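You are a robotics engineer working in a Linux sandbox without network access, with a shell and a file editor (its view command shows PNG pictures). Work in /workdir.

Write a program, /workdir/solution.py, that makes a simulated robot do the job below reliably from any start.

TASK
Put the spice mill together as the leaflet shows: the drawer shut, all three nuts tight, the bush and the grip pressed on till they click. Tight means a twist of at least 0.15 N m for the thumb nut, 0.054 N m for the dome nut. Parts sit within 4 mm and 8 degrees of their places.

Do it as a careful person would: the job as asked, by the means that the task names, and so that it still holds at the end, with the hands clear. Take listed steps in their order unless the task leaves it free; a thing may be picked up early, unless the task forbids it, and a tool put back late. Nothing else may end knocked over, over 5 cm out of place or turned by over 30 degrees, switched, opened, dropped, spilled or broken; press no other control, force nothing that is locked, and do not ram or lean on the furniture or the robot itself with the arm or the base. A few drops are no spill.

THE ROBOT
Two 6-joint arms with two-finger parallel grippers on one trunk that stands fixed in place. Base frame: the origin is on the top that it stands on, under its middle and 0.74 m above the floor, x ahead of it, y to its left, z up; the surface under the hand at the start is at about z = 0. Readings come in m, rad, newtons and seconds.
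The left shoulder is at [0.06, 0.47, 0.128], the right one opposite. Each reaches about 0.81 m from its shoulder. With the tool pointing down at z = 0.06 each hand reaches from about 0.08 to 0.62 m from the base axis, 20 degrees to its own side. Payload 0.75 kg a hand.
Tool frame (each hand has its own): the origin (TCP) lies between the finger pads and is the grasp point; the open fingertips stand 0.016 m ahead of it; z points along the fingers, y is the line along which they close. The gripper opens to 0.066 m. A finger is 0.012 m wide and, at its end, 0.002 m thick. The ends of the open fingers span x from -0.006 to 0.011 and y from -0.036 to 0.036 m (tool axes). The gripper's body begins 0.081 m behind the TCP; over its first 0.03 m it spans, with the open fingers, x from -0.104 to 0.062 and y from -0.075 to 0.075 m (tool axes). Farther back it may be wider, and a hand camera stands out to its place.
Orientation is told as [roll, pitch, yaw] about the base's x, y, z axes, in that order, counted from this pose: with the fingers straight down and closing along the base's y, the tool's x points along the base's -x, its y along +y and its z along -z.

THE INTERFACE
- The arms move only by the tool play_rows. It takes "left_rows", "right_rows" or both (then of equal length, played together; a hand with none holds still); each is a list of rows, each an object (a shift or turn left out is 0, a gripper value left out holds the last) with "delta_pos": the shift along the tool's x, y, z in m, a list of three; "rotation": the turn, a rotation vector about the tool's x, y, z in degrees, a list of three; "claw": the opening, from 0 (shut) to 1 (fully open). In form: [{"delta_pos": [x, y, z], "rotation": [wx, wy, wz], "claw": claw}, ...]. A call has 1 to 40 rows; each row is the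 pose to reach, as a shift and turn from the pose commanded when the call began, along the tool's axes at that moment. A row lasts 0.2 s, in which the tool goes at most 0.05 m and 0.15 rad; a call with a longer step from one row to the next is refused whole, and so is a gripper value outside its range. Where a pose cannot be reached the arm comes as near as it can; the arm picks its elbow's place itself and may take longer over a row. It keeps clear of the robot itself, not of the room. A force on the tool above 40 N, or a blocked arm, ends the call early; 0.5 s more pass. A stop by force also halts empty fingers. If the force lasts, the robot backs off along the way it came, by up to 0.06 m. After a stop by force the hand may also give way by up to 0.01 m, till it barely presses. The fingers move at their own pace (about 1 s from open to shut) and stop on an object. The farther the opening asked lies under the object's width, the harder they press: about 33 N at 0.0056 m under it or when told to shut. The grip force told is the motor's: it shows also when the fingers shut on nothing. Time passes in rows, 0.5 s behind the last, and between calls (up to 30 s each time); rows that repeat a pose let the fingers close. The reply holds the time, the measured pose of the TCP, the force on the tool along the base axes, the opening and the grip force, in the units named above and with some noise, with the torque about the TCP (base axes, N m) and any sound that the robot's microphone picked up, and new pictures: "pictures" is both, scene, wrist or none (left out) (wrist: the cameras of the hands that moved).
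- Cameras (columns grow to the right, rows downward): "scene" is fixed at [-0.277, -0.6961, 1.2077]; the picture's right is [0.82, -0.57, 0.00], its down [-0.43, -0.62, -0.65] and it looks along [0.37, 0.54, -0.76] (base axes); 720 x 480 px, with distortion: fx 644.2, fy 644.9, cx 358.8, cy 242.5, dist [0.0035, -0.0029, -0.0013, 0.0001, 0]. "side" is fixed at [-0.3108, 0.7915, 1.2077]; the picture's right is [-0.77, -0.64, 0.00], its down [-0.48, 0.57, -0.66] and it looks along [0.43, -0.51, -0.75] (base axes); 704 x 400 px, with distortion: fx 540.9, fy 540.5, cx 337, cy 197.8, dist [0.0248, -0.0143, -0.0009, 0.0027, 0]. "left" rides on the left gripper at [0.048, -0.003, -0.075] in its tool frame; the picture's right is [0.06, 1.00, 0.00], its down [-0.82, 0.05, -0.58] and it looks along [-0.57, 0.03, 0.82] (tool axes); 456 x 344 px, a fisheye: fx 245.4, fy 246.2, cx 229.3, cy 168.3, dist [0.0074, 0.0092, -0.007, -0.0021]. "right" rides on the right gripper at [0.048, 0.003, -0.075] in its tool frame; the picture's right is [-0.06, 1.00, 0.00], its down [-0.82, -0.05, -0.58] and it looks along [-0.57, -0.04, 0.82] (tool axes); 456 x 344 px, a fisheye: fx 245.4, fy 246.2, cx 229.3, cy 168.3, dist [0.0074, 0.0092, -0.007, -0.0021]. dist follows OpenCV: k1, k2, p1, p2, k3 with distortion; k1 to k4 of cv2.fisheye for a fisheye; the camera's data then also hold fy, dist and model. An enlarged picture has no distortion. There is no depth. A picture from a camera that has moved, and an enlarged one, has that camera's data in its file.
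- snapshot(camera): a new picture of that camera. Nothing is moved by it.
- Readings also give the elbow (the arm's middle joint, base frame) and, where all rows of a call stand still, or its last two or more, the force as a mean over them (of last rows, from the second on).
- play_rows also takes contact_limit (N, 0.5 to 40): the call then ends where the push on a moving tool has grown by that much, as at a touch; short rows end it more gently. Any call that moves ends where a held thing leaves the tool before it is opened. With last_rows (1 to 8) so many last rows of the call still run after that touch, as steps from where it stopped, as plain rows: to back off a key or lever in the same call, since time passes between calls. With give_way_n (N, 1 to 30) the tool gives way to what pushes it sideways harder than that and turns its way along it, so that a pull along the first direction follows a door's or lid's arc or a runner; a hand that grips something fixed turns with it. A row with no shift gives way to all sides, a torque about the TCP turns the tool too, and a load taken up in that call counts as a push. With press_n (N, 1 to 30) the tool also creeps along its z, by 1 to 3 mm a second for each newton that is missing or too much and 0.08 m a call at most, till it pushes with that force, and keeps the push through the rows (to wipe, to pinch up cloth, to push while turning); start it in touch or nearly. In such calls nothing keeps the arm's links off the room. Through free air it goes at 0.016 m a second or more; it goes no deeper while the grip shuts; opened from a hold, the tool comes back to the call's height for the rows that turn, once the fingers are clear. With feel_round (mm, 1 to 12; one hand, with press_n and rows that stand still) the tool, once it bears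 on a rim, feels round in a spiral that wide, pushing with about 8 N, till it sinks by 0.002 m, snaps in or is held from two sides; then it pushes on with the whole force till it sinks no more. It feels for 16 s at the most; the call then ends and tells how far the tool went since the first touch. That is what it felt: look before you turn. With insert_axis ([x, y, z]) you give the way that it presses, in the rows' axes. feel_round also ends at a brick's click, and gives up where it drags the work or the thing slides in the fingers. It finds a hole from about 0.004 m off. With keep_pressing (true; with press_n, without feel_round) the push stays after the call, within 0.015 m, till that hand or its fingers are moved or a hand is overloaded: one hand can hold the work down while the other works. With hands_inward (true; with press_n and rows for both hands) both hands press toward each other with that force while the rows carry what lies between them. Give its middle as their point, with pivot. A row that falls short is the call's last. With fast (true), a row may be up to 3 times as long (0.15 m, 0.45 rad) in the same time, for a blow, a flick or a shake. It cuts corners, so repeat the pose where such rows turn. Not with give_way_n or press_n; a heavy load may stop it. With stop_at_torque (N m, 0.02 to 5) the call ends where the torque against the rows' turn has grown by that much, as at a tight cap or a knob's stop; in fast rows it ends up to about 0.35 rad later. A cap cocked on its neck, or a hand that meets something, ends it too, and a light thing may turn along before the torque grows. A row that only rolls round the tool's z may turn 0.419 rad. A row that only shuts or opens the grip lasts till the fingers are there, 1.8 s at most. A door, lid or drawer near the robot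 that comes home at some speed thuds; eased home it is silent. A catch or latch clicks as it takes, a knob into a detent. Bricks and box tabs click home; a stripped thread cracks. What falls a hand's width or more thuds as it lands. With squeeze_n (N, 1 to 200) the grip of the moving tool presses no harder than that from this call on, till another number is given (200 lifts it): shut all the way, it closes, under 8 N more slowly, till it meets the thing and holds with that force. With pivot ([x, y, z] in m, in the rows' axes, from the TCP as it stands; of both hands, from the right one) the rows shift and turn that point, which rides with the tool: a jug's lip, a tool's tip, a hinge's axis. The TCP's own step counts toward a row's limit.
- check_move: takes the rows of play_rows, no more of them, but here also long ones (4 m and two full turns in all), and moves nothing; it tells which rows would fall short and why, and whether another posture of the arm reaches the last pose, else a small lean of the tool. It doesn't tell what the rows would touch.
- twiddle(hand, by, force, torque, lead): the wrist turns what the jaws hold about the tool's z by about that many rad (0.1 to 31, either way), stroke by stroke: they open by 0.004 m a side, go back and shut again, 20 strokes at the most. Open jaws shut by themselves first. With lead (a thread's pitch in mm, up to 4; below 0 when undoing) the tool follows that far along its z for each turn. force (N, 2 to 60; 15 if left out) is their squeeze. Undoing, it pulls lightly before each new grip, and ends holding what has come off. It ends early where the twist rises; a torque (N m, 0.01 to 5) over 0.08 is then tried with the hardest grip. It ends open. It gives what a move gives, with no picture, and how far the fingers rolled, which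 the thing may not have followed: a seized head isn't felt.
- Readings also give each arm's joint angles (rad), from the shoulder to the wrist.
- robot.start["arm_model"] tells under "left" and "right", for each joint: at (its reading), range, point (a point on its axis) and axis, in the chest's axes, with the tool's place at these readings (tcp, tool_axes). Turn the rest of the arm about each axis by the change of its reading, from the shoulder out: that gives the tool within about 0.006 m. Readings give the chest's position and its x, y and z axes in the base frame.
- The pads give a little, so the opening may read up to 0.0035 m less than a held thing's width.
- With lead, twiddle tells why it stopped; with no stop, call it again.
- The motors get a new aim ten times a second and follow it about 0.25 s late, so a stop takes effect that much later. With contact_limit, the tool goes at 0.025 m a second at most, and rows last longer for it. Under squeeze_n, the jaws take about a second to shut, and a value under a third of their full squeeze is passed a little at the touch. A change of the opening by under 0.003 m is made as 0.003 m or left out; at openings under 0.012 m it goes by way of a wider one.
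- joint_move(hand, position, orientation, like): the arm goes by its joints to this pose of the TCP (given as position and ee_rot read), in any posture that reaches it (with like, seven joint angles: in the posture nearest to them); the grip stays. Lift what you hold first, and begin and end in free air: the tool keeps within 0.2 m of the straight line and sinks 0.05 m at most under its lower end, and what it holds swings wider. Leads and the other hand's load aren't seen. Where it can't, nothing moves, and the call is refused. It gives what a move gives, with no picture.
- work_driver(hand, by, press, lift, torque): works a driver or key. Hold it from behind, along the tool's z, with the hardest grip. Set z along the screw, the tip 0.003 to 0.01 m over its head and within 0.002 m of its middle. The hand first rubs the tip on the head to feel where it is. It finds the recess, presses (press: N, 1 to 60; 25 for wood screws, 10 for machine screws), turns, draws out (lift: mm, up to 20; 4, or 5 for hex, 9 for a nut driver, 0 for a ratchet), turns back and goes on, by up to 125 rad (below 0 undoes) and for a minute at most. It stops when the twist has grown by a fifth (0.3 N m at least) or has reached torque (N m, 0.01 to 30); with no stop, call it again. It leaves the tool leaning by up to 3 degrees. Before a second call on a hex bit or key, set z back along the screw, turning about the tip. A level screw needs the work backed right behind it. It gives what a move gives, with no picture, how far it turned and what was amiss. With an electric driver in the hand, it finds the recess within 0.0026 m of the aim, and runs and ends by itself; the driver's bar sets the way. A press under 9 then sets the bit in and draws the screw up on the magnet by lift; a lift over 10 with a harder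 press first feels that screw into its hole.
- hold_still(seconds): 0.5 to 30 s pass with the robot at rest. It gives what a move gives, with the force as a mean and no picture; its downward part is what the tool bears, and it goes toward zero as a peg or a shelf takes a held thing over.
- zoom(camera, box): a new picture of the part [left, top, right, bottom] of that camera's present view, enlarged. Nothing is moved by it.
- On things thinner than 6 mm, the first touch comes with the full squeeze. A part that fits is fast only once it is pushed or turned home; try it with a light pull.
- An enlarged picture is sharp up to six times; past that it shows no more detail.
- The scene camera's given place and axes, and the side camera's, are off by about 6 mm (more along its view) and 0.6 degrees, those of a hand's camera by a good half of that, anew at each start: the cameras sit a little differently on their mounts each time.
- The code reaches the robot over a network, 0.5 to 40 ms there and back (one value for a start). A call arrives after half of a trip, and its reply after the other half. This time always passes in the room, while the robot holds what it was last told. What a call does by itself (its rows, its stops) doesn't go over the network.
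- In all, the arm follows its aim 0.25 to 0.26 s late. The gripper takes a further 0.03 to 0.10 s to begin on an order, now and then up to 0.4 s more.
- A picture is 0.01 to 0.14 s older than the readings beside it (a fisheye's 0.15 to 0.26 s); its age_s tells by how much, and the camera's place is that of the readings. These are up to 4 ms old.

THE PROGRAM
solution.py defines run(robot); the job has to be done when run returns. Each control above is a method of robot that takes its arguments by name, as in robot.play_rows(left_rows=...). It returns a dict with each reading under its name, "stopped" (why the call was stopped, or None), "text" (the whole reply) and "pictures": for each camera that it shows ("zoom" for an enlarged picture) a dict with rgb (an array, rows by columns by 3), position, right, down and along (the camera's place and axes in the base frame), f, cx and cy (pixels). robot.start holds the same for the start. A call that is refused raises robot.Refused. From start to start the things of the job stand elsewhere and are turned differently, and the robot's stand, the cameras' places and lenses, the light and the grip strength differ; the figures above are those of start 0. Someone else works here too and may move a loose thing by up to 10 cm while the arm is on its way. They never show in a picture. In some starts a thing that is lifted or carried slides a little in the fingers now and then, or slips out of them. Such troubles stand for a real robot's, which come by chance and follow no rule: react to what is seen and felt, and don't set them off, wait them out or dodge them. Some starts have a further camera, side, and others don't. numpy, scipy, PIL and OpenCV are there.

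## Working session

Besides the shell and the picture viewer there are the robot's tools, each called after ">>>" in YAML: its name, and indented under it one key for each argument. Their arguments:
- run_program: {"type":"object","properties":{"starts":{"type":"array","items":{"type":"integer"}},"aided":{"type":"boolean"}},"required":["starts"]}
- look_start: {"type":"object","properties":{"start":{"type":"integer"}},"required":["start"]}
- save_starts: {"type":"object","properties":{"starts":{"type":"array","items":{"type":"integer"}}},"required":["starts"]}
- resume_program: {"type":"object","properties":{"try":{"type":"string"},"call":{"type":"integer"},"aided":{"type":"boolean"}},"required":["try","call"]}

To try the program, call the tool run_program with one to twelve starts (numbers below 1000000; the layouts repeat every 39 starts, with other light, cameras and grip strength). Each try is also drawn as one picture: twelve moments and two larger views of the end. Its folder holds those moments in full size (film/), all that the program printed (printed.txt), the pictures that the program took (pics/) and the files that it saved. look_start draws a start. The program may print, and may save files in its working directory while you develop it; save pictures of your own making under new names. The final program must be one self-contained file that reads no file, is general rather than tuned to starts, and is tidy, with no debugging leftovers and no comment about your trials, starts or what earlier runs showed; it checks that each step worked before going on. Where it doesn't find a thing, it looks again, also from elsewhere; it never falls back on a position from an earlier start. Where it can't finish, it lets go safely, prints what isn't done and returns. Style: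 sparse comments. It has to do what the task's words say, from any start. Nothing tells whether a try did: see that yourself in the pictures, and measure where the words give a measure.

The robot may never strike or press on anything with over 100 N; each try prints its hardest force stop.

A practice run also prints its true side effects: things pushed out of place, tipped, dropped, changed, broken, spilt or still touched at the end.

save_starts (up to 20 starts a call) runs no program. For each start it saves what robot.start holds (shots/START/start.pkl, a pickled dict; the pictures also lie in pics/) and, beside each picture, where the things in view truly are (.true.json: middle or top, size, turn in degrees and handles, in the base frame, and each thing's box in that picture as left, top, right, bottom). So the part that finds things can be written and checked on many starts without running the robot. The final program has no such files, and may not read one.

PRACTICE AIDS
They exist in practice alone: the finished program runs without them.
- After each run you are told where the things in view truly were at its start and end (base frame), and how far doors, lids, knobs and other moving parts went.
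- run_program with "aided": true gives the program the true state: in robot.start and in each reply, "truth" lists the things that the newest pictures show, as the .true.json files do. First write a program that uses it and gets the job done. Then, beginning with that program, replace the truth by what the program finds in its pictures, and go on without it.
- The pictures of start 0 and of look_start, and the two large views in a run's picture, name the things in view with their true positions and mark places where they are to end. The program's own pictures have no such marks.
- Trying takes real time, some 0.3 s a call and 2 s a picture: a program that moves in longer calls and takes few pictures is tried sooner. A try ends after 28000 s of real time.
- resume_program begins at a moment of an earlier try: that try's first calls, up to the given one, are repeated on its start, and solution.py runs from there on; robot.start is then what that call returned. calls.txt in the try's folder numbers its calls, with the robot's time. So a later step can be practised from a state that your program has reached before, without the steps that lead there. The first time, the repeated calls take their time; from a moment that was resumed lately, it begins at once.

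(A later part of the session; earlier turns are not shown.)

View /workdir/v/a.png

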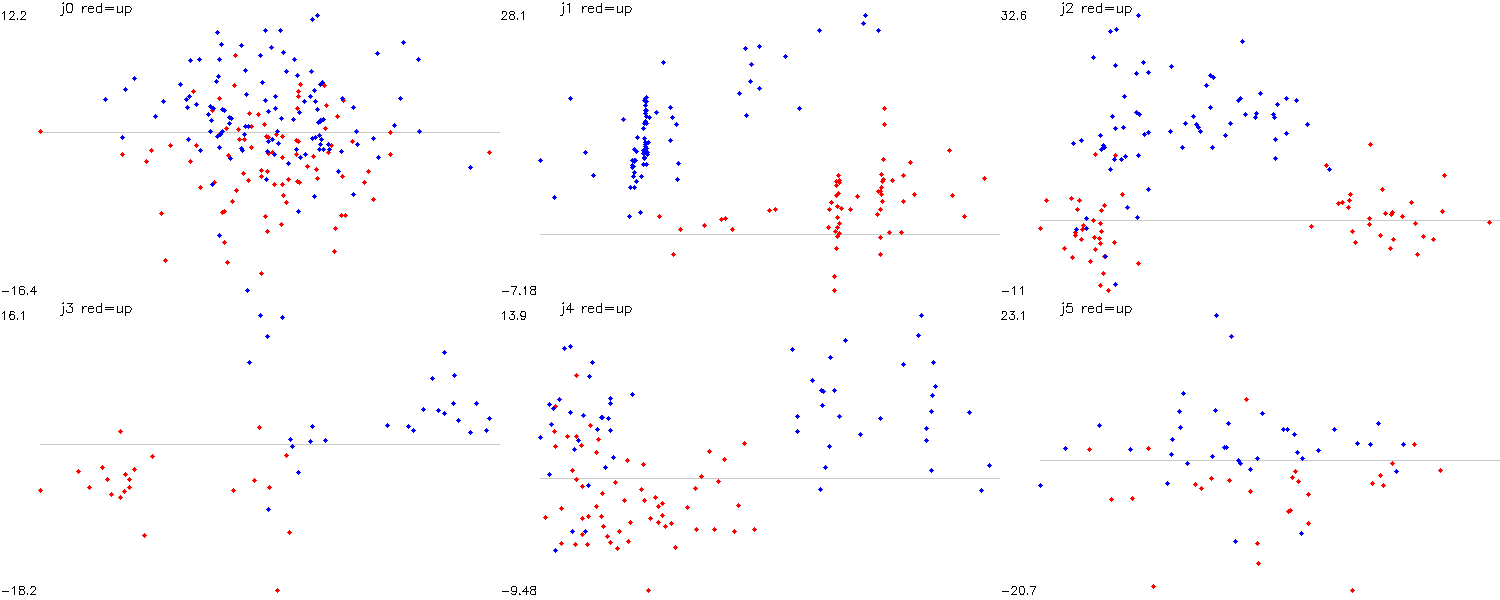

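```bash
cd /workdir && ls && wc -l src/*.py exp/*.py && cat build.sh
```

```text
__pycache__
build.sh
dev.py
exp
mont.py
pics
plot.py
runs
shots
solution.py
src
start0
t1.py
t10.py
t11.py
t12.py
t13.py
t14.py
t15.py
t16.py
t17.py
t2.py
t3.py
t4.py
t5.py
t6.py
t7.py
t8.py
t9.py
v
  177 src/arm.py
  209 src/base0.py
   96 src/geo.py
   65 src/room.py
  253 src/vis.py
  265 src/vis0.py
    9 exp/e1.py
   26 exp/e2.py
   33 exp/e3.py
   36 exp/e4.py
   31 exp/e5.py
   19 exp/log.py
    2 exp/mills.py
 1221 total
#!/bin/bash
cat "$@" > /workdir/solution.py
python3 -m py_compile /workdir/solution.py
```

```bash
cd /workdir && cat src/geo.py src/vis.py
```

```text
"""Assembles the spice mill with two arms, guided by the hand cameras."""
import math

import cv2
import numpy as np
from scipy.spatial import ConvexHull
from scipy.spatial.transform import Rotation

MM = 0.001
DEG = math.pi / 180
EX, EY, EZ = np.eye(3)
DOWN = np.diag([-1.0, 1.0, -1.0])


class Trouble(Exception):
    pass


# ---------------------------------------------------------------- geometry

def norm(v):
    return float(np.linalg.norm(v))


def unit(v):
    return np.asarray(v, float) / norm(v)


def rot(v):
    return cv2.Rodrigues(np.asarray(v, float).reshape(3, 1))[0]


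def rotvec(R):
    v = np.array([R[2, 1] - R[1, 2], R[0, 2] - R[2, 0], R[1, 0] - R[0, 1]]) / 2
    s, c = norm(v), (R[0, 0] + R[1, 1] + R[2, 2] - 1) / 2
    if c < -0.9:
        return Rotation.from_matrix(R).as_rotvec()
    return v * math.atan2(s, c) / s if s > 1e-12 else v


def ry(a):
    c, s = math.cos(a), math.sin(a)
    return np.array([[c, 0, s], [0, 1, 0], [-s, 0, c]])


def rz(a):
    c, s = math.cos(a), math.sin(a)
    return np.array([[c, -s, 0], [s, c, 0], [0, 0, 1]])


def pose(R=None, p=(0, 0, 0)):
    T = np.eye(4)
    if R is not None:
        T[:3, :3] = R
    T[:3, 3] = p
    return T


def shift(x=0.0, y=0.0, z=0.0):
    return pose(None, (x, y, z))


def inv(T):
    return pose(T[:3, :3].T, -T[:3, :3].T @ T[:3, 3])


def apply(T, P):
    return np.asarray(P, float) @ T[:3, :3].T + T[:3, 3]


def moved(T, d):
    return T @ pose(rot(d[3:]), d[:3])


def offset(A, B):
    D = inv(A) @ B
    return np.concatenate([D[:3, 3], rotvec(D[:3, :3])])


def wrap(a, period=2 * math.pi):
    return (a + period / 2) % period - period / 2


def bearing(v):
    return math.atan2(v[1], v[0])


def info(mm, deg, R=np.eye(3)):
    """Information of a pose known to within mm and deg along the axes in which R is its attitude."""
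    A = np.kron(np.eye(2), R)
    return A.T @ np.diag(1 / np.r_[np.ones(3) * mm * MM, np.ones(3) * deg * DEG]**2) @ A


def attitude(heading, lean=0.0, roll=0.0):
    """A tool pointing down, its tip swung by lean toward the heading."""
    return rz(heading) @ ry(-lean) @ DOWN @ rz(roll)



# ---------------------------------------------------------------- shapes

class Lathe:
    """A turned solid: (r, z) corners in mm, counter-clockwise round its section."""

    def __init__(self, profile, at=(0, 0, 0), R=None, soft=()):
        self.pr = np.array(profile, float) / 1000
        self.T = pose(R, np.array(at) / 1000)
        self.soft = soft
        a, b = self.pr, np.roll(self.pr, -1, 0)
        keep = (a[:, 0] > 0) | (b[:, 0] > 0)
        self.a, self.b = a[keep], b[keep]

    def hits(self, P, D):
        o, d = (P - self.T[:3, 3]) @ self.T[:3, :3], D @ self.T[:3, :3]
        dz = np.where(np.abs(d[:, 2]) < 1e-9, 1e-9, d[:, 2])
        best = np.full(len(P), np.inf)
        dd, od, oo = (d[:, :2]**2).sum(1), (o[:, :2] * d[:, :2]).sum(1), (o[:, :2]**2).sum(1)
        for (r0, z0), (r1, z1) in zip(self.a, self.b):
            if abs(z1 - z0) < 1e-6:
                t = (z0 - o[:, 2]) / dz
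                rr = oo + 2 * od * t + dd * t * t
                best = np.where((t > 0) & (t < best) & (rr >= min(r0, r1)**2) & (rr <= max(r0, r1)**2), t, best)
                continue
            k = (r1 - r0) / (z1 - z0)
            u, v = r0 + k * (o[:, 2] - z0), k * dz
            A, B, C = dd - v * v, od - u * v, oo - u * u
            A = np.where(np.abs(A) < 1e-12, 1e-12, A)
            disc = B * B - A * C
            root = np.sqrt(np.maximum(disc, 0))
            for t in ((-B - root) / A, (-B + root) / A):
                z = o[:, 2] + t * dz
                best = np.where((disc > 0) & (t > 0) & (t < best) & (z >= min(z0, z1)) & (z <= max(z0, z1)), t, best)
        return best

    def edges(self, eye, step):
        e = (eye - self.T[:3, 3]) @ self.T[:3, :3]
        out, n = [], len(self.pr)
        for i, (r, z) in enumerate(self.pr):
            (rp, zp), (rn, zn) = self.pr[i - 1], self.pr[(i + 1) % n]
            n0, n1 = unit([z - zp, rp - r]), unit([zn - z, r - rn])
            if r > 0:
                m = max(12, int(2 * math.pi * r / step))
                a = (np.arange(m) + 0.5) * 2 * math.pi / m
                c, s, one = np.cos(a), np.sin(a), np.ones(m)
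                P, N = np.c_[r * c, r * s, z * one], unit(n0 + n1)
                v = e - P
                rad = v[:, 0] * c + v[:, 1] * s
                outline = (rad * n0[0] + v[:, 2] * n0[1]) * (rad * n1[0] + v[:, 2] * n1[1]) < 0
                rows = np.c_[P, -s, c, 0 * one, N[0] * c, N[0] * s, N[1] * one, outline]
                out.append(rows[outline] if i in self.soft else rows)
            length = math.hypot(rn - r, zn - z)
            if zn > z + 1e-6 and max(r, rn) > 0:
                cos = -(n1[1] * (e[2] - z) - n1[0] * r) / (n1[0] * max(math.hypot(e[0], e[1]), 1e-9))
                if abs(cos) < 1:
                    m = max(1, round(length / step))
                    t = (np.arange(m) + 0.5) / m
                    for a in math.atan2(e[1], e[0]) + np.array([1, -1]) * math.acos(cos):
                        c, s = math.cos(a), math.sin(a)
                        rr = r + (rn - r) * t
                        rest = [(rn - r) * c / length, (rn - r) * s / length, (zn - z) / length, n1[0] * c, n1[0] * s, n1[1], 1]
                        out.append(np.c_[rr * c, rr * s, z + (zn - z) * t, np.tile(rest, (m, 1))])
        E = np.vstack(out)
        R = self.T[:3, :3].T
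        return np.c_[apply(self.T, E[:, :3]), E[:, 3:6] @ R, E[:, 6:9] @ R, E[:, 9]]


class Hull:
    """The convex hull of some corners, in mm."""

    def __init__(self, corners):
        self.V = np.array(corners, float) / 1000
        h = ConvexHull(self.V)
        self.planes = np.unique(h.equations.round(7), axis=0)
        self.lines = []
        for i, (face, others) in enumerate(zip(h.simplices, h.neighbors)):
            for k, j in enumerate(others):
                if j > i and h.equations[i, :3] @ h.equations[j, :3] < 0.999:
                    a, b = self.V[np.delete(face, k)]
                    self.lines.append((a, b, h.equations[i, :3], h.equations[j, :3]))

    def hits(self, P, D):
        den = D @ self.planes[:, :3].T
        den = np.where(np.abs(den) < 1e-12, 1e-12, den)
        t = -(P @ self.planes[:, :3].T + self.planes[:, 3]) / den
        t0, t1 = np.where(den < 0, t, -np.inf).max(1), np.where(den > 0, t, np.inf).min(1)
        return np.where((t0 < t1) & (t1 > 0), np.maximum(t0, 0), np.inf)

    def edges(self, eye, step):
        out = [np.zeros((0, 10))]
        for a, b, n0, n1 in self.lines:
            f0, f1 = n0 @ (eye - a) > 0, n1 @ (eye - a) > 0
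            if f0 or f1:
                m = max(1, round(np.linalg.norm(b - a) / step))
                t = (np.arange(m)[:, None] + 0.5) / m
                out.append(np.c_[a + (b - a) * t, np.tile([*unit(b - a), *unit(n0 + n1), f0 != f1], (m, 1))])
        return np.vstack(out)


def box(xs, ys, zs):
    return Hull([(x, y, z) for x in xs for y in ys for z in zs])


def tube(r_in, r_out, z0, z1, at=(0, 0, 0)):
    return Lathe([(r_in, z0), (r_out, z0), (r_out, z1), (r_in, z1)], at)


def first_hit(bodies, P, D):
    best = np.full(len(P), np.inf)
    for shape, T in bodies:
        o, d = (P - T[:3, 3]) @ T[:3, :3], D @ T[:3, :3]
        for solid in shape:
            best = np.minimum(best, solid.hits(o, d))
    return best


# ---------------------------------------------------------------- pictures

class View:
    """A picture; points and poses handed to it are in its camera's frame."""

    def __init__(self, pic):
        self.rgb = pic['rgb']
        self.h, self.w = self.rgb.shape[:2]
        self.f = np.array([pic['f'], pic.get('fy', pic['f'])])
        self.c = np.array([pic['cx'], pic['cy']])
        self.fisheye = pic.get('model') == 'fisheye'
        self.k = pic.get('dist', [0] * 5)
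        U, _, V = np.linalg.svd(np.array([pic['right'], pic['down'], pic['along']]).T)
        self.told = pose(U @ V, pic['position'])
        self.maps = {}
        self.smooth = cv2.GaussianBlur(self.rgb.astype(np.float32), (0, 0), 0.7)
        self.log = np.log(self.smooth + 20)

    def bend(self, t):
        k, u = self.k, t * t
        return 1 + u * (k[0] + u * (k[1] + (u * (k[2] + u * k[3]) if self.fisheye else 0)))

    def pixels(self, P):
        r = np.maximum(np.hypot(P[:, 0], P[:, 1]), 1e-9)
        t = np.arctan2(r, P[:, 2]) if self.fisheye else np.minimum(r / np.maximum(P[:, 2], 1e-6), 20)
        return P[:, :2] * (t * self.bend(np.minimum(t, 1.3)) / r)[:, None] * self.f + self.c

    def rays(self, px):
        u = (px - self.c) / self.f
        r = t = np.maximum(np.hypot(u[:, 0], u[:, 1]), 1e-9)
        for _ in range(4):
            t = r / self.bend(np.minimum(t, 1.3))
        t = t if self.fisheye else np.arctan(t)
        return np.c_[u * (np.sin(t) / r)[:, None], np.cos(t)]

    def inside(self, px, margin=3):
        ok = (px[:, 0] > margin) & (px[:, 1] > margin) & (px[:, 0] < self.w - 1 - margin) & (px[:, 1] < self.h - 1 - margin)
        return ok & (np.linalg.norm(px - self.c, axis=1) < 250) if self.fisheye else ok

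    def sample(self, image, px):
        px = px.astype(np.float32).reshape(len(px), -1, 2)
        return cv2.remap(image, px, None, cv2.INTER_LINEAR, borderMode=cv2.BORDER_REPLICATE)

    def outline(self, shape, T, others=(), spacing=5, only=False):
        """Visible edge points of a shape: own-frame points, pixels, outward normals, outline flags."""
        eye = inv(T)[:3, 3]
        step = spacing * np.linalg.norm(eye) / self.f[0]
        E = np.vstack([np.c_[e, np.full(len(e), i)] for i, e in enumerate(s.edges(eye, step) for s in shape)])
        P = apply(T, E[:, :3])
        px = self.pixels(P)
        keep = self.inside(px) & (P[:, 2] > 0.005) & ((E[:, 9] > 0) | (not only))
        E, P, px = E[keep], P[keep], px[keep]
        Q = P + E[:, 6:9] @ T[:3, :3].T * 3e-4
        dist = np.linalg.norm(Q, axis=1)
        keep = first_hit([(shape, T), *others], Q, -Q / dist[:, None]) > dist
        tangent = self.pixels(P + E[:, 3:6] @ T[:3, :3].T * 1e-4) - px
        size = np.linalg.norm(tangent, axis=1)
        keep &= size > 0.2e-4 * self.f[0] / dist
        n = np.c_[tangent[:, 1], -tangent[:, 0]] / np.maximum(size, 1e-12)[:, None]
        n *= np.where(((self.pixels(Q) - px) * n).sum(1) < 0, -1, 1)[:, None]
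        return E[keep, :3], px[keep], n[keep], E[keep, 9] > 0, E[keep, 10].astype(int)

    def peaks(self, px, n, reach):
        """Offsets and strengths of the strongest colour steps along each normal."""
        s = np.arange(-reach - 2, reach + 3)
        line = px[:, None] + s[None, :, None] * n[:, None]
        side = np.c_[-n[:, 1], n[:, 0]][:, None]
        prof = sum(self.sample(self.smooth, line + k * side) for k in (-2, -1, 0, 1, 2)) / 5
        g = np.linalg.norm(prof[:, 2:] - prof[:, :-2], axis=2) / 2
        a, b, c = g[:, :-2], g[:, 1:-1], g[:, 2:]
        top = np.where((b >= a) & (b > c), b, 0) / (prof[:, 2:-2].mean(2) + 20)
        off = s[2:-2] + 0.5 * (a - c) / np.minimum(a - 2 * b + c, -1e-9) * (top > 0)
        idx = np.argsort(-top, axis=1)[:, :4]
        return np.take_along_axis(off, idx, 1), np.take_along_axis(top, idx, 1)


def responses(view, scale):
    """For eight edge directions, how clearly the picture shows such an edge near each pixel."""
    im = cv2.GaussianBlur(cv2.resize(view.log, None, fx=1 / scale, fy=1 / scale, interpolation=cv2.INTER_AREA), (0, 0), 0.6)
    gx, gy = cv2.Sobel(im, -1, 1, 0, scale=0.125), cv2.Sobel(im, -1, 0, 1, scale=0.125)
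    xx, xy, yy = (gx * gx).sum(2), (gx * gy).sum(2), (gy * gy).sum(2)
    size = np.sqrt(xx + yy)
    gain = size / (size + 0.06) / (xx + yy + 1e-9)
    maps = []
    for a in np.arange(8) * math.pi / 4:
        m = np.maximum((xx - yy) * math.cos(a) + 2 * xy * math.sin(a), 0) * gain
        m = cv2.GaussianBlur(cv2.dilate(m.astype(np.float32), np.ones((3, 3))), (0, 0), 0.8)
        maps.append(m - 0.7 * cv2.GaussianBlur(m, (0, 0), 6))
    return maps


def shifts(view, px, n, w, reach, scale):
    """Scores of an outline at all shifts within reach (pixels)."""
    if scale not in view.maps:
        view.maps[scale] = responses(view, scale)
    r = math.ceil(reach / scale)
    maps = [np.pad(m, r + 2) for m in view.maps[scale]]
    at = np.round((px + 0.5) / scale - 0.5).astype(int) + 2
    bins = np.round(np.arctan2(n[:, 1], n[:, 0]) * 8 / math.pi).astype(int) % 8
    total = np.zeros((2 * r + 1, 2 * r + 1), np.float32)
    for (x, y), b, k in zip(at, bins, w):
        total += k * maps[b][y:y + 2 * r + 1, x:x + 2 * r + 1]
    return total / max(w.sum(), 1e-6), r


def coarse(view, shape, T, others, reach, scale=3):
    P, px, n, ol, _ = view.outline(shape, T, others, 7)
    total, r = shifts(view, px, n, np.where(ol, 1, 0.5), reach, scale)
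    y, x = np.unravel_index(total.argmax(), total.shape)
    mid = px.mean(0)
    a, b = view.rays(np.array([mid, mid + np.array([x - r, y - r]) * scale]))
    return pose(rot(np.cross(a, b))) @ T, total.max()


def refine(view, shape, T, prior, others=(), reaches=(10, 5, 3), keep=None, only=False):
    """Fits a pose to the picture's edges. prior: (pose, 6 x 6 information in its frame)."""
    for reach in reaches:
        P, px, n, ol, idx = view.outline(shape, T, others, only=only)
        off, g = view.peaks(px, n, reach)
        w0 = g / (g + 0.04) * np.where(ol, 1, 0.6)[:, None] * (g > 0.012)
        for sigma in reach * np.array([0.6, 0.45, 0.3, 0.22]):
            X = apply(T, P)
            now = view.pixels(X)
            G = np.stack([((view.pixels(X + 1e-5 * e) - now) * n).sum(1) for e in T[:3, :3].T], 1) / 1e-5
            J = np.c_[G, np.cross(P, G)]
            r = off + ((px - now) * n).sum(1)[:, None]
            w = w0 / (1 + (r / sigma)**2)**2
            pick = w.argmax(1)[:, None]
            r, w = np.take_along_axis(r, pick, 1)[:, 0], np.take_along_axis(w, pick, 1)[:, 0]
            H = (J.T * w) @ J / 4
            T = moved(T, np.linalg.solve(H + prior[1], J.T @ (w * r) / 4 - prior[1] @ offset(prior[0], T)))
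    if keep is not None:
        keep.update(P=P, px=px, n=n, r=r, w=w, idx=idx, ol=ol, J=J)
    return T, H, (w.sum() / len(w))
```

```bash
cd /workdir && cat src/arm.py src/room.py exp/log.py exp/e5.py
```

```text
# ---------------------------------------------------------------- arms

SHOULDER = {'left': np.array([0.06, 0.47, 0.128]), 'right': np.array([0.06, -0.47, 0.128])}
SIGN = {'left': -1, 'right': 1}
UPPER, FORE, WRIST, BEND = math.hypot(0.06, 0.3), 0.3, 0.1997, math.atan2(0.06, 0.3)
LOW = np.array([-2.9, -1.6, BEND + 0.1, -2.0, 0.15, -2.9])
HIGH = np.array([2.9, 1.15, 3.0, 2.0, 2.14, 2.9])
MOUNT = {'left': pose(rot(np.radians([-28.09, -26.46, 83.63])), [0.0479, -0.00295, -0.07475]),
         'right': pose(rot(np.radians([-26.87, -28.54, 90.21])), [0.0479, 0.0028, -0.0757])}
OPEN = 0.066
PAD = np.array([0.0023, 0.0, 0.016])


def links(side, q):
    """The tool's pose, the elbow, the wrist and the joints' axes."""
    s = SIGN[side]
    A = rz(s * q[0])
    elbow = SHOULDER[side] + A @ ry(q[1]) @ [0.06, 0, 0.3]
    B = A @ ry(q[1] + q[2])
    wrist = elbow + B[:, 2] * FORE
    C = B @ rz(s * q[3])
    R = C @ ry(q[4]) @ rz(s * q[5])
    axes = np.array([s * EZ, A[:, 1], A[:, 1], s * B[:, 2], C[:, 1], s * R[:, 2]])
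    return pose(R, wrist + R[:, 2] * WRIST), elbow, wrist, axes


def fk(side, q):
    return links(side, q)[0]


def jacobian(side, q, point):
    _, elbow, wrist, axes = links(side, q)
    on = np.array([SHOULDER[side], SHOULDER[side], elbow, wrist, wrist, wrist])
    return np.vstack([np.cross(axes, point - on).T, axes.T])


def ik(side, T):
    s = SIGN[side]
    w = T[:3, 3] - T[:3, 2] * WRIST - SHOULDER[side]
    h, r, d = bearing(w), math.hypot(w[0], w[1]), norm(w)
    if d > UPPER + FORE - 1e-4 or r < 0.06:
        return None
    q1 = math.atan2(r, w[2]) - math.acos((UPPER**2 + d * d - FORE**2) / (2 * UPPER * d)) - BEND
    q2 = math.pi - math.acos((UPPER**2 + FORE**2 - d * d) / (2 * UPPER * FORE)) + BEND
    M = (rz(h) @ ry(q1 + q2)).T @ T[:3, :3]
    q = np.array([s * h, q1, q2, s * bearing(M[:, 2]), math.acos(np.clip(M[2, 2], -1, 1)), s * math.atan2(M[2, 1], -M[2, 0])])
    return q if np.all(q >= LOW) and np.all(q <= HIGH) else None


def heading(side, p):
    return bearing(np.asarray(p)[:2] - SHOULDER[side][:2])


def weight(side, q):
    """The torque of the arm's own weight on each joint."""
    T, elbow, wrist, axes = links(side, q)
    lumps = [(0.3 * SHOULDER[side] + 0.7 * elbow, 0.79), (0.4 * elbow + 0.6 * wrist, 0.73), (apply(T, [-0.008, 0, -0.1]), 0.72)]
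    on = [SHOULDER[side], SHOULDER[side], elbow, wrist, wrist, wrist]
    first = [0, 0, 1, 2, 2, 2]
    return np.array([9.81 * sum(m * ((p - o)[0] * a[1] - (p - o)[1] * a[0]) for p, m in lumps[k:]) for o, a, k in zip(on, axes, first)])


SAG = np.array([0, 3.0, 2.5, 0, 0, 0]) * 0.001
DRAG = np.array([2, 5, 4, 2, 2, 2]) * 0.001
DRAG_BY_LOAD = np.array([0, 1.5, 1.0, 0, 0, 0]) * 0.001


class Arm:
    """Joint vectors are true angles: the readings plus self.zero."""

    def __init__(self, robot, side):
        self.robot, self.side = robot, side
        self.zero, self.mount = np.zeros(6), MOUNT[side]
        self.sent = None
        self.take(robot.start)

    @property
    def q(self):
        return self.read + self.zero

    @property
    def aim(self):
        return self.sent + self.zero

    @property
    def T(self):
        return fk(self.side, self.q)

    @property
    def camera(self):
        return self.T @ self.mount

    def take(self, reply):
        s = self.side
        q = np.delete(np.array(reply[s + '_joint angles'], float), 2)
        R = Rotation.from_euler('xyz', reply[s + '_ee_rot']).as_matrix() @ DOWN
        T = fk(s, q)
        w = np.array([1e4] * 3 + [1e3] * 3)
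        e = np.r_[reply[s + '_position'] - T[:3, 3], rotvec(R @ T[:3, :3].T)] * w
        J = jacobian(s, q, T[:3, 3]) * w[:, None]
        self.read = q + np.linalg.solve(J.T @ J + np.eye(6) / 0.0015**2, J.T @ e)
        self.opening = reply[s + '_opening']
        self.force = np.array(reply[s + '_contact_force'])
        self.reply = reply
        return reply

    def lead(self, q, way):
        """How far the aim has to lie from q for joints that arrive there moving this way."""
        load = weight(self.side, q)
        return -SAG * load + way * (DRAG + DRAG_BY_LOAD * np.abs(load))

    def hold(self):
        """Aims at the present posture, so that the aim is known again."""
        self.sent = self.read + self.lead(self.q, 0)
        T = fk(self.side, self.sent)
        angles = Rotation.from_matrix(T[:3, :3] @ DOWN.T).as_euler('xyz')
        self.take(self.robot.joint_move(hand=self.side, position=T[:3, 3].tolist(), orientation=angles.tolist(),
                                        like=np.insert(self.sent, 2, 0).tolist()))

    def send(self, aims, speed=1.0, claw=None, rest=0, **options):
        """Plays the way through these joint aims; tells whether it got to the end."""
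        if self.sent is None:
            self.hold()
        path, last = [], self.sent
        for aim in aims:
            aim = aim - self.zero
            probes = [fk(self.side, last + (aim - last) * t) for t in np.linspace(0, 1, 7)]
            steps = [offset(a, b) for a, b in zip(probes, probes[1:])]
            n = max(1, math.ceil(6 * max(max(norm(d[:3]) / 0.046, norm(d[3:]) / 0.14) for d in steps) / speed))
            path += [last + (aim - last) * (i + 1) / n for i in range(n)]
            last = aim
        path += [last] * rest
        while path:
            back = inv(fk(self.side, self.sent))
            rows = [back @ fk(self.side, q) for q in path[:40]]
            rows = [{'delta_pos': D[:3, 3].tolist(), 'rotation': np.degrees(rotvec(D[:3, :3])).tolist()} for D in rows]
            if claw is not None:
                rows[0]['claw'] = float(np.clip(claw / OPEN, 0, 1))
            self.take(self.robot.play_rows(**{self.side + '_rows': rows}, **options))
            if self.reply['stopped']:
                self.sent = None
                return False
            self.sent, path = path[:40][-1], path[40:]
        return True

    def go(self, path, **options):
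        aims, last = [], self.q
        for q in path:
            aims.append(q + self.lead(q, np.clip((q - last) / 0.004, -1, 1)))
            last = q
        return self.send(aims, **options)

    def wait(self, seconds=0.5):
        self.take(self.robot.hold_still(seconds=seconds))

    def snapshot(self):
        self.wide = View(self.robot.snapshot(camera=self.side)['pictures'][self.side])
        return self.wide

    def zoom(self, points, margin=0.0):
        """An enlarged picture that holds these points of the room."""
        P = apply(inv(self.camera), points)
        px = self.wide.pixels(P)
        lo, hi = px.min(0), px.max(0)
        size = np.array([self.wide.w, self.wide.h]) - 1
        half = np.clip((hi - lo).max() / 2 + margin * self.wide.f[0] / norm(P.mean(0)), 28, 160)
        mid = np.clip((lo + hi) / 2, half, size - half)
        box = np.r_[mid - half, mid + half].round().astype(int).tolist()
        return View(self.robot.zoom(camera=self.side, box=box)['pictures']['zoom'])

    def gaze(self, target, azimuth, slant, distance, roll=0.0):
        """The tool pose whose camera sees the target in the upper half of its picture."""
        R = attitude(azimuth, slant - 22 * DEG, roll)
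        eye = np.asarray(target) - distance * R @ ry(-22 * DEG) @ EZ
        return pose(R, eye - R @ self.mount[:3, 3])


# ---------------------------------------------------------------- clearance

def finger_points():
    rows = []
    for z in (16, 10, 3, -5, -14, -23, -32, -42, -54, -67, -80):
        t = min(1.2, (16 - z) / 56)
        half, inner, outer = 5.5 + 15 * t, 0.6 + 4 * t, min(2 + 20 * t, 23)
        rows += [(2.3 * max(0, 1 - t) + x, y, z) for x in np.linspace(-half, half, 3 if t < 0.5 else 5) for y in (inner, outer)]
    return np.array(rows) * MM


FINGER = finger_points()
PALM = np.array([(x, y, -96, 16) for x in (-9, 9) for y in range(-60, 61, 20)]
                + [(50, 0, -84, 15), (32, 0, -96, 10), (-86, 0, -116, 31), (-45, 0, -130, 20)]
                + [(0, 0, z, 40) for z in (-135, -170, -200)]) * MM


def hand_balls(opening):
    """The hand as rows of x, y, z and radius in the tool's frame."""
    F = np.c_[FINGER + [0, opening / 2, 0], np.zeros(len(FINGER))]
    return np.vstack([F, F * [1, -1, 1, 1], PALM])


def arm_balls(side, q, hand):
    T, elbow, wrist, _ = links(side, q)
    t = np.linspace(0, 1, 7)[:, None]
    return np.vstack([np.c_[apply(T, hand[:, :3]), hand[:, 3]], np.c_[elbow + (wrist - elbow) * t, np.full(7, 0.045)]])


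class Block:
    """An obstacle: a box, or a cylinder along its z where no y is given (mm)."""

    def __init__(self, x, y, z, at=(0, 0), T=np.eye(4)):
        self.round = y is None
        x, y = ((-x, x), (-x, x)) if self.round else (x, y)
        spans = np.array([x, y, z], float) * MM
        self.half = (spans[:, 1] - spans[:, 0]) / 2
        self.T = T @ pose(None, spans.mean(1) + np.r_[at, 0] * MM)

    def placed(self, T):
        other = Block.__new__(Block)
        other.round, other.half, other.T = self.round, self.half, T @ self.T
        return other

    def distance(self, P):
        L = np.abs((P - self.T[:3, 3]) @ self.T[:3, :3])
        d = np.c_[np.hypot(L[:, 0], L[:, 1]), L[:, 2]] - self.half[1:] if self.round else L - self.half
        return np.linalg.norm(np.maximum(d, 0), axis=1) + np.minimum(d.max(1), 0)


def clearance(balls, blocks, enough=0.04):
    """The least gap between balls and blocks, as far as it is under enough."""
    P, r = balls[:, :3], balls[:, 3]
    least = enough
    for b in blocks:
        near = ((P - b.T[:3, 3])**2).sum(1) < (norm(b.half) + least + r)**2
        if near.any():
            least = min(least, (b.distance(P[near]) - r[near]).min())
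    return least


FIXTURES = [Block(48, None, (0, 75)), Block(30, None, (0, 700), T=pose(ry(-20 * DEG))),
            *(Block(r, None, z, 1000 * p[:2]) for p in SHOULDER.values() for r, z in ((108, (0, 22)), (62, (0, 170))))]


import pickle, time
LOG = []
_send = Arm.send
def _logged(self, aims, *a, **k):
    before = self.read.copy()
    ok = _send(self, aims, *a, **k)
    LOG.append(dict(tag='move', side=self.side, before=before, read=self.read.copy(), sent=None if self.sent is None else self.sent.copy(), t=self.reply['t'], f=self.force, opening=self.opening, stopped=self.reply['stopped'], zero=self.zero.copy()))
    return ok
Arm.send = _logged
_vinit = View.__init__
def _keep(self, pic):
    _vinit(self, pic); self.pic = pic
View.__init__ = _keep
def rec(arm, v, tag, **k):
    LOG.append(dict(tag=tag, side=arm.side, read=arm.read.copy(), opening=arm.opening, pic=v.pic, t=arm.reply['t'], **k))
def dump():
    pickle.dump(LOG, open('log.pkl', 'wb'))


def run(robot):
    arms = [Arm(robot, s) for s in ('left', 'right')]
    things = [t for t in robot.start['truth'] if 'jar' not in t['name'] and t['name'] != 'leaflet']
    LOG.append(dict(tag='truth', things=robot.start['truth']))
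    mill = next(np.array(m) for key, m in MILLS if any(norm(np.array(t['centre']) - key) < 0.003 for t in things if t['name'] == 'mill drawer'))
    def at(arm, hd, r, z, lean=0):
        hd = hd * DEG * SIGN[arm.side]
        return ik(arm.side, pose(attitude(hd, lean * DEG), [*(SHOULDER[arm.side][:2] + r * np.array([math.cos(hd), math.sin(hd)])), z]))
    for arm in arms:
        arm.go([at(arm, 0, 0.2, 0.28)])
    for arm in arms:
        done = set()
        for hd, r, z in ((-35, 0.19, 0.28), (10, 0.19, 0.28), (50, 0.19, 0.28), (90, 0.19, 0.28), (85, 0.38, 0.26), (45, 0.42, 0.26), (5, 0.42, 0.26)):
            arm.go([at(arm, hd, r, z)], rest=2)
            v = arm.snapshot(); rec(arm, v, 'survey')
            for i, t in enumerate(things):
                P = apply(inv(arm.camera), [t['centre']]); px = v.pixels(P)[0]
                if i not in done and 50 < px[0] < 406 and 20 < px[1] < (200 if abs(px[0] - 228) < 70 else 135) and (t['centre'][1] * SIGN[arm.side] < 0.05):
                    done.add(i)
                    rec(arm, arm.zoom([t['centre']], max(t['size']) / 2 + 0.025), 'part', thing=t)
        c = mill + [0, 0, 0.07]
        for daz, slant, dist, roll in ((0, 50, 0.32, 0), (-25, 45, 0.3, 0.3), (25, 45, 0.3, -0.3), (0, 65, 0.33, 0), (0, 30, 0.28, 0)):
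            q = ik(arm.side, arm.gaze(c, heading(arm.side, c) + daz * DEG, slant * DEG, dist, roll))
            if q is None: continue
            arm.go([q], rest=2)
            rec(arm, arm.snapshot(), 'snap')
            rec(arm, arm.zoom([c], 0.135), 'mill')
        arm.go([at(arm, 20, 0.22, 0.28), at(arm, -10, 0.2, 0.28)])
    dump()
```

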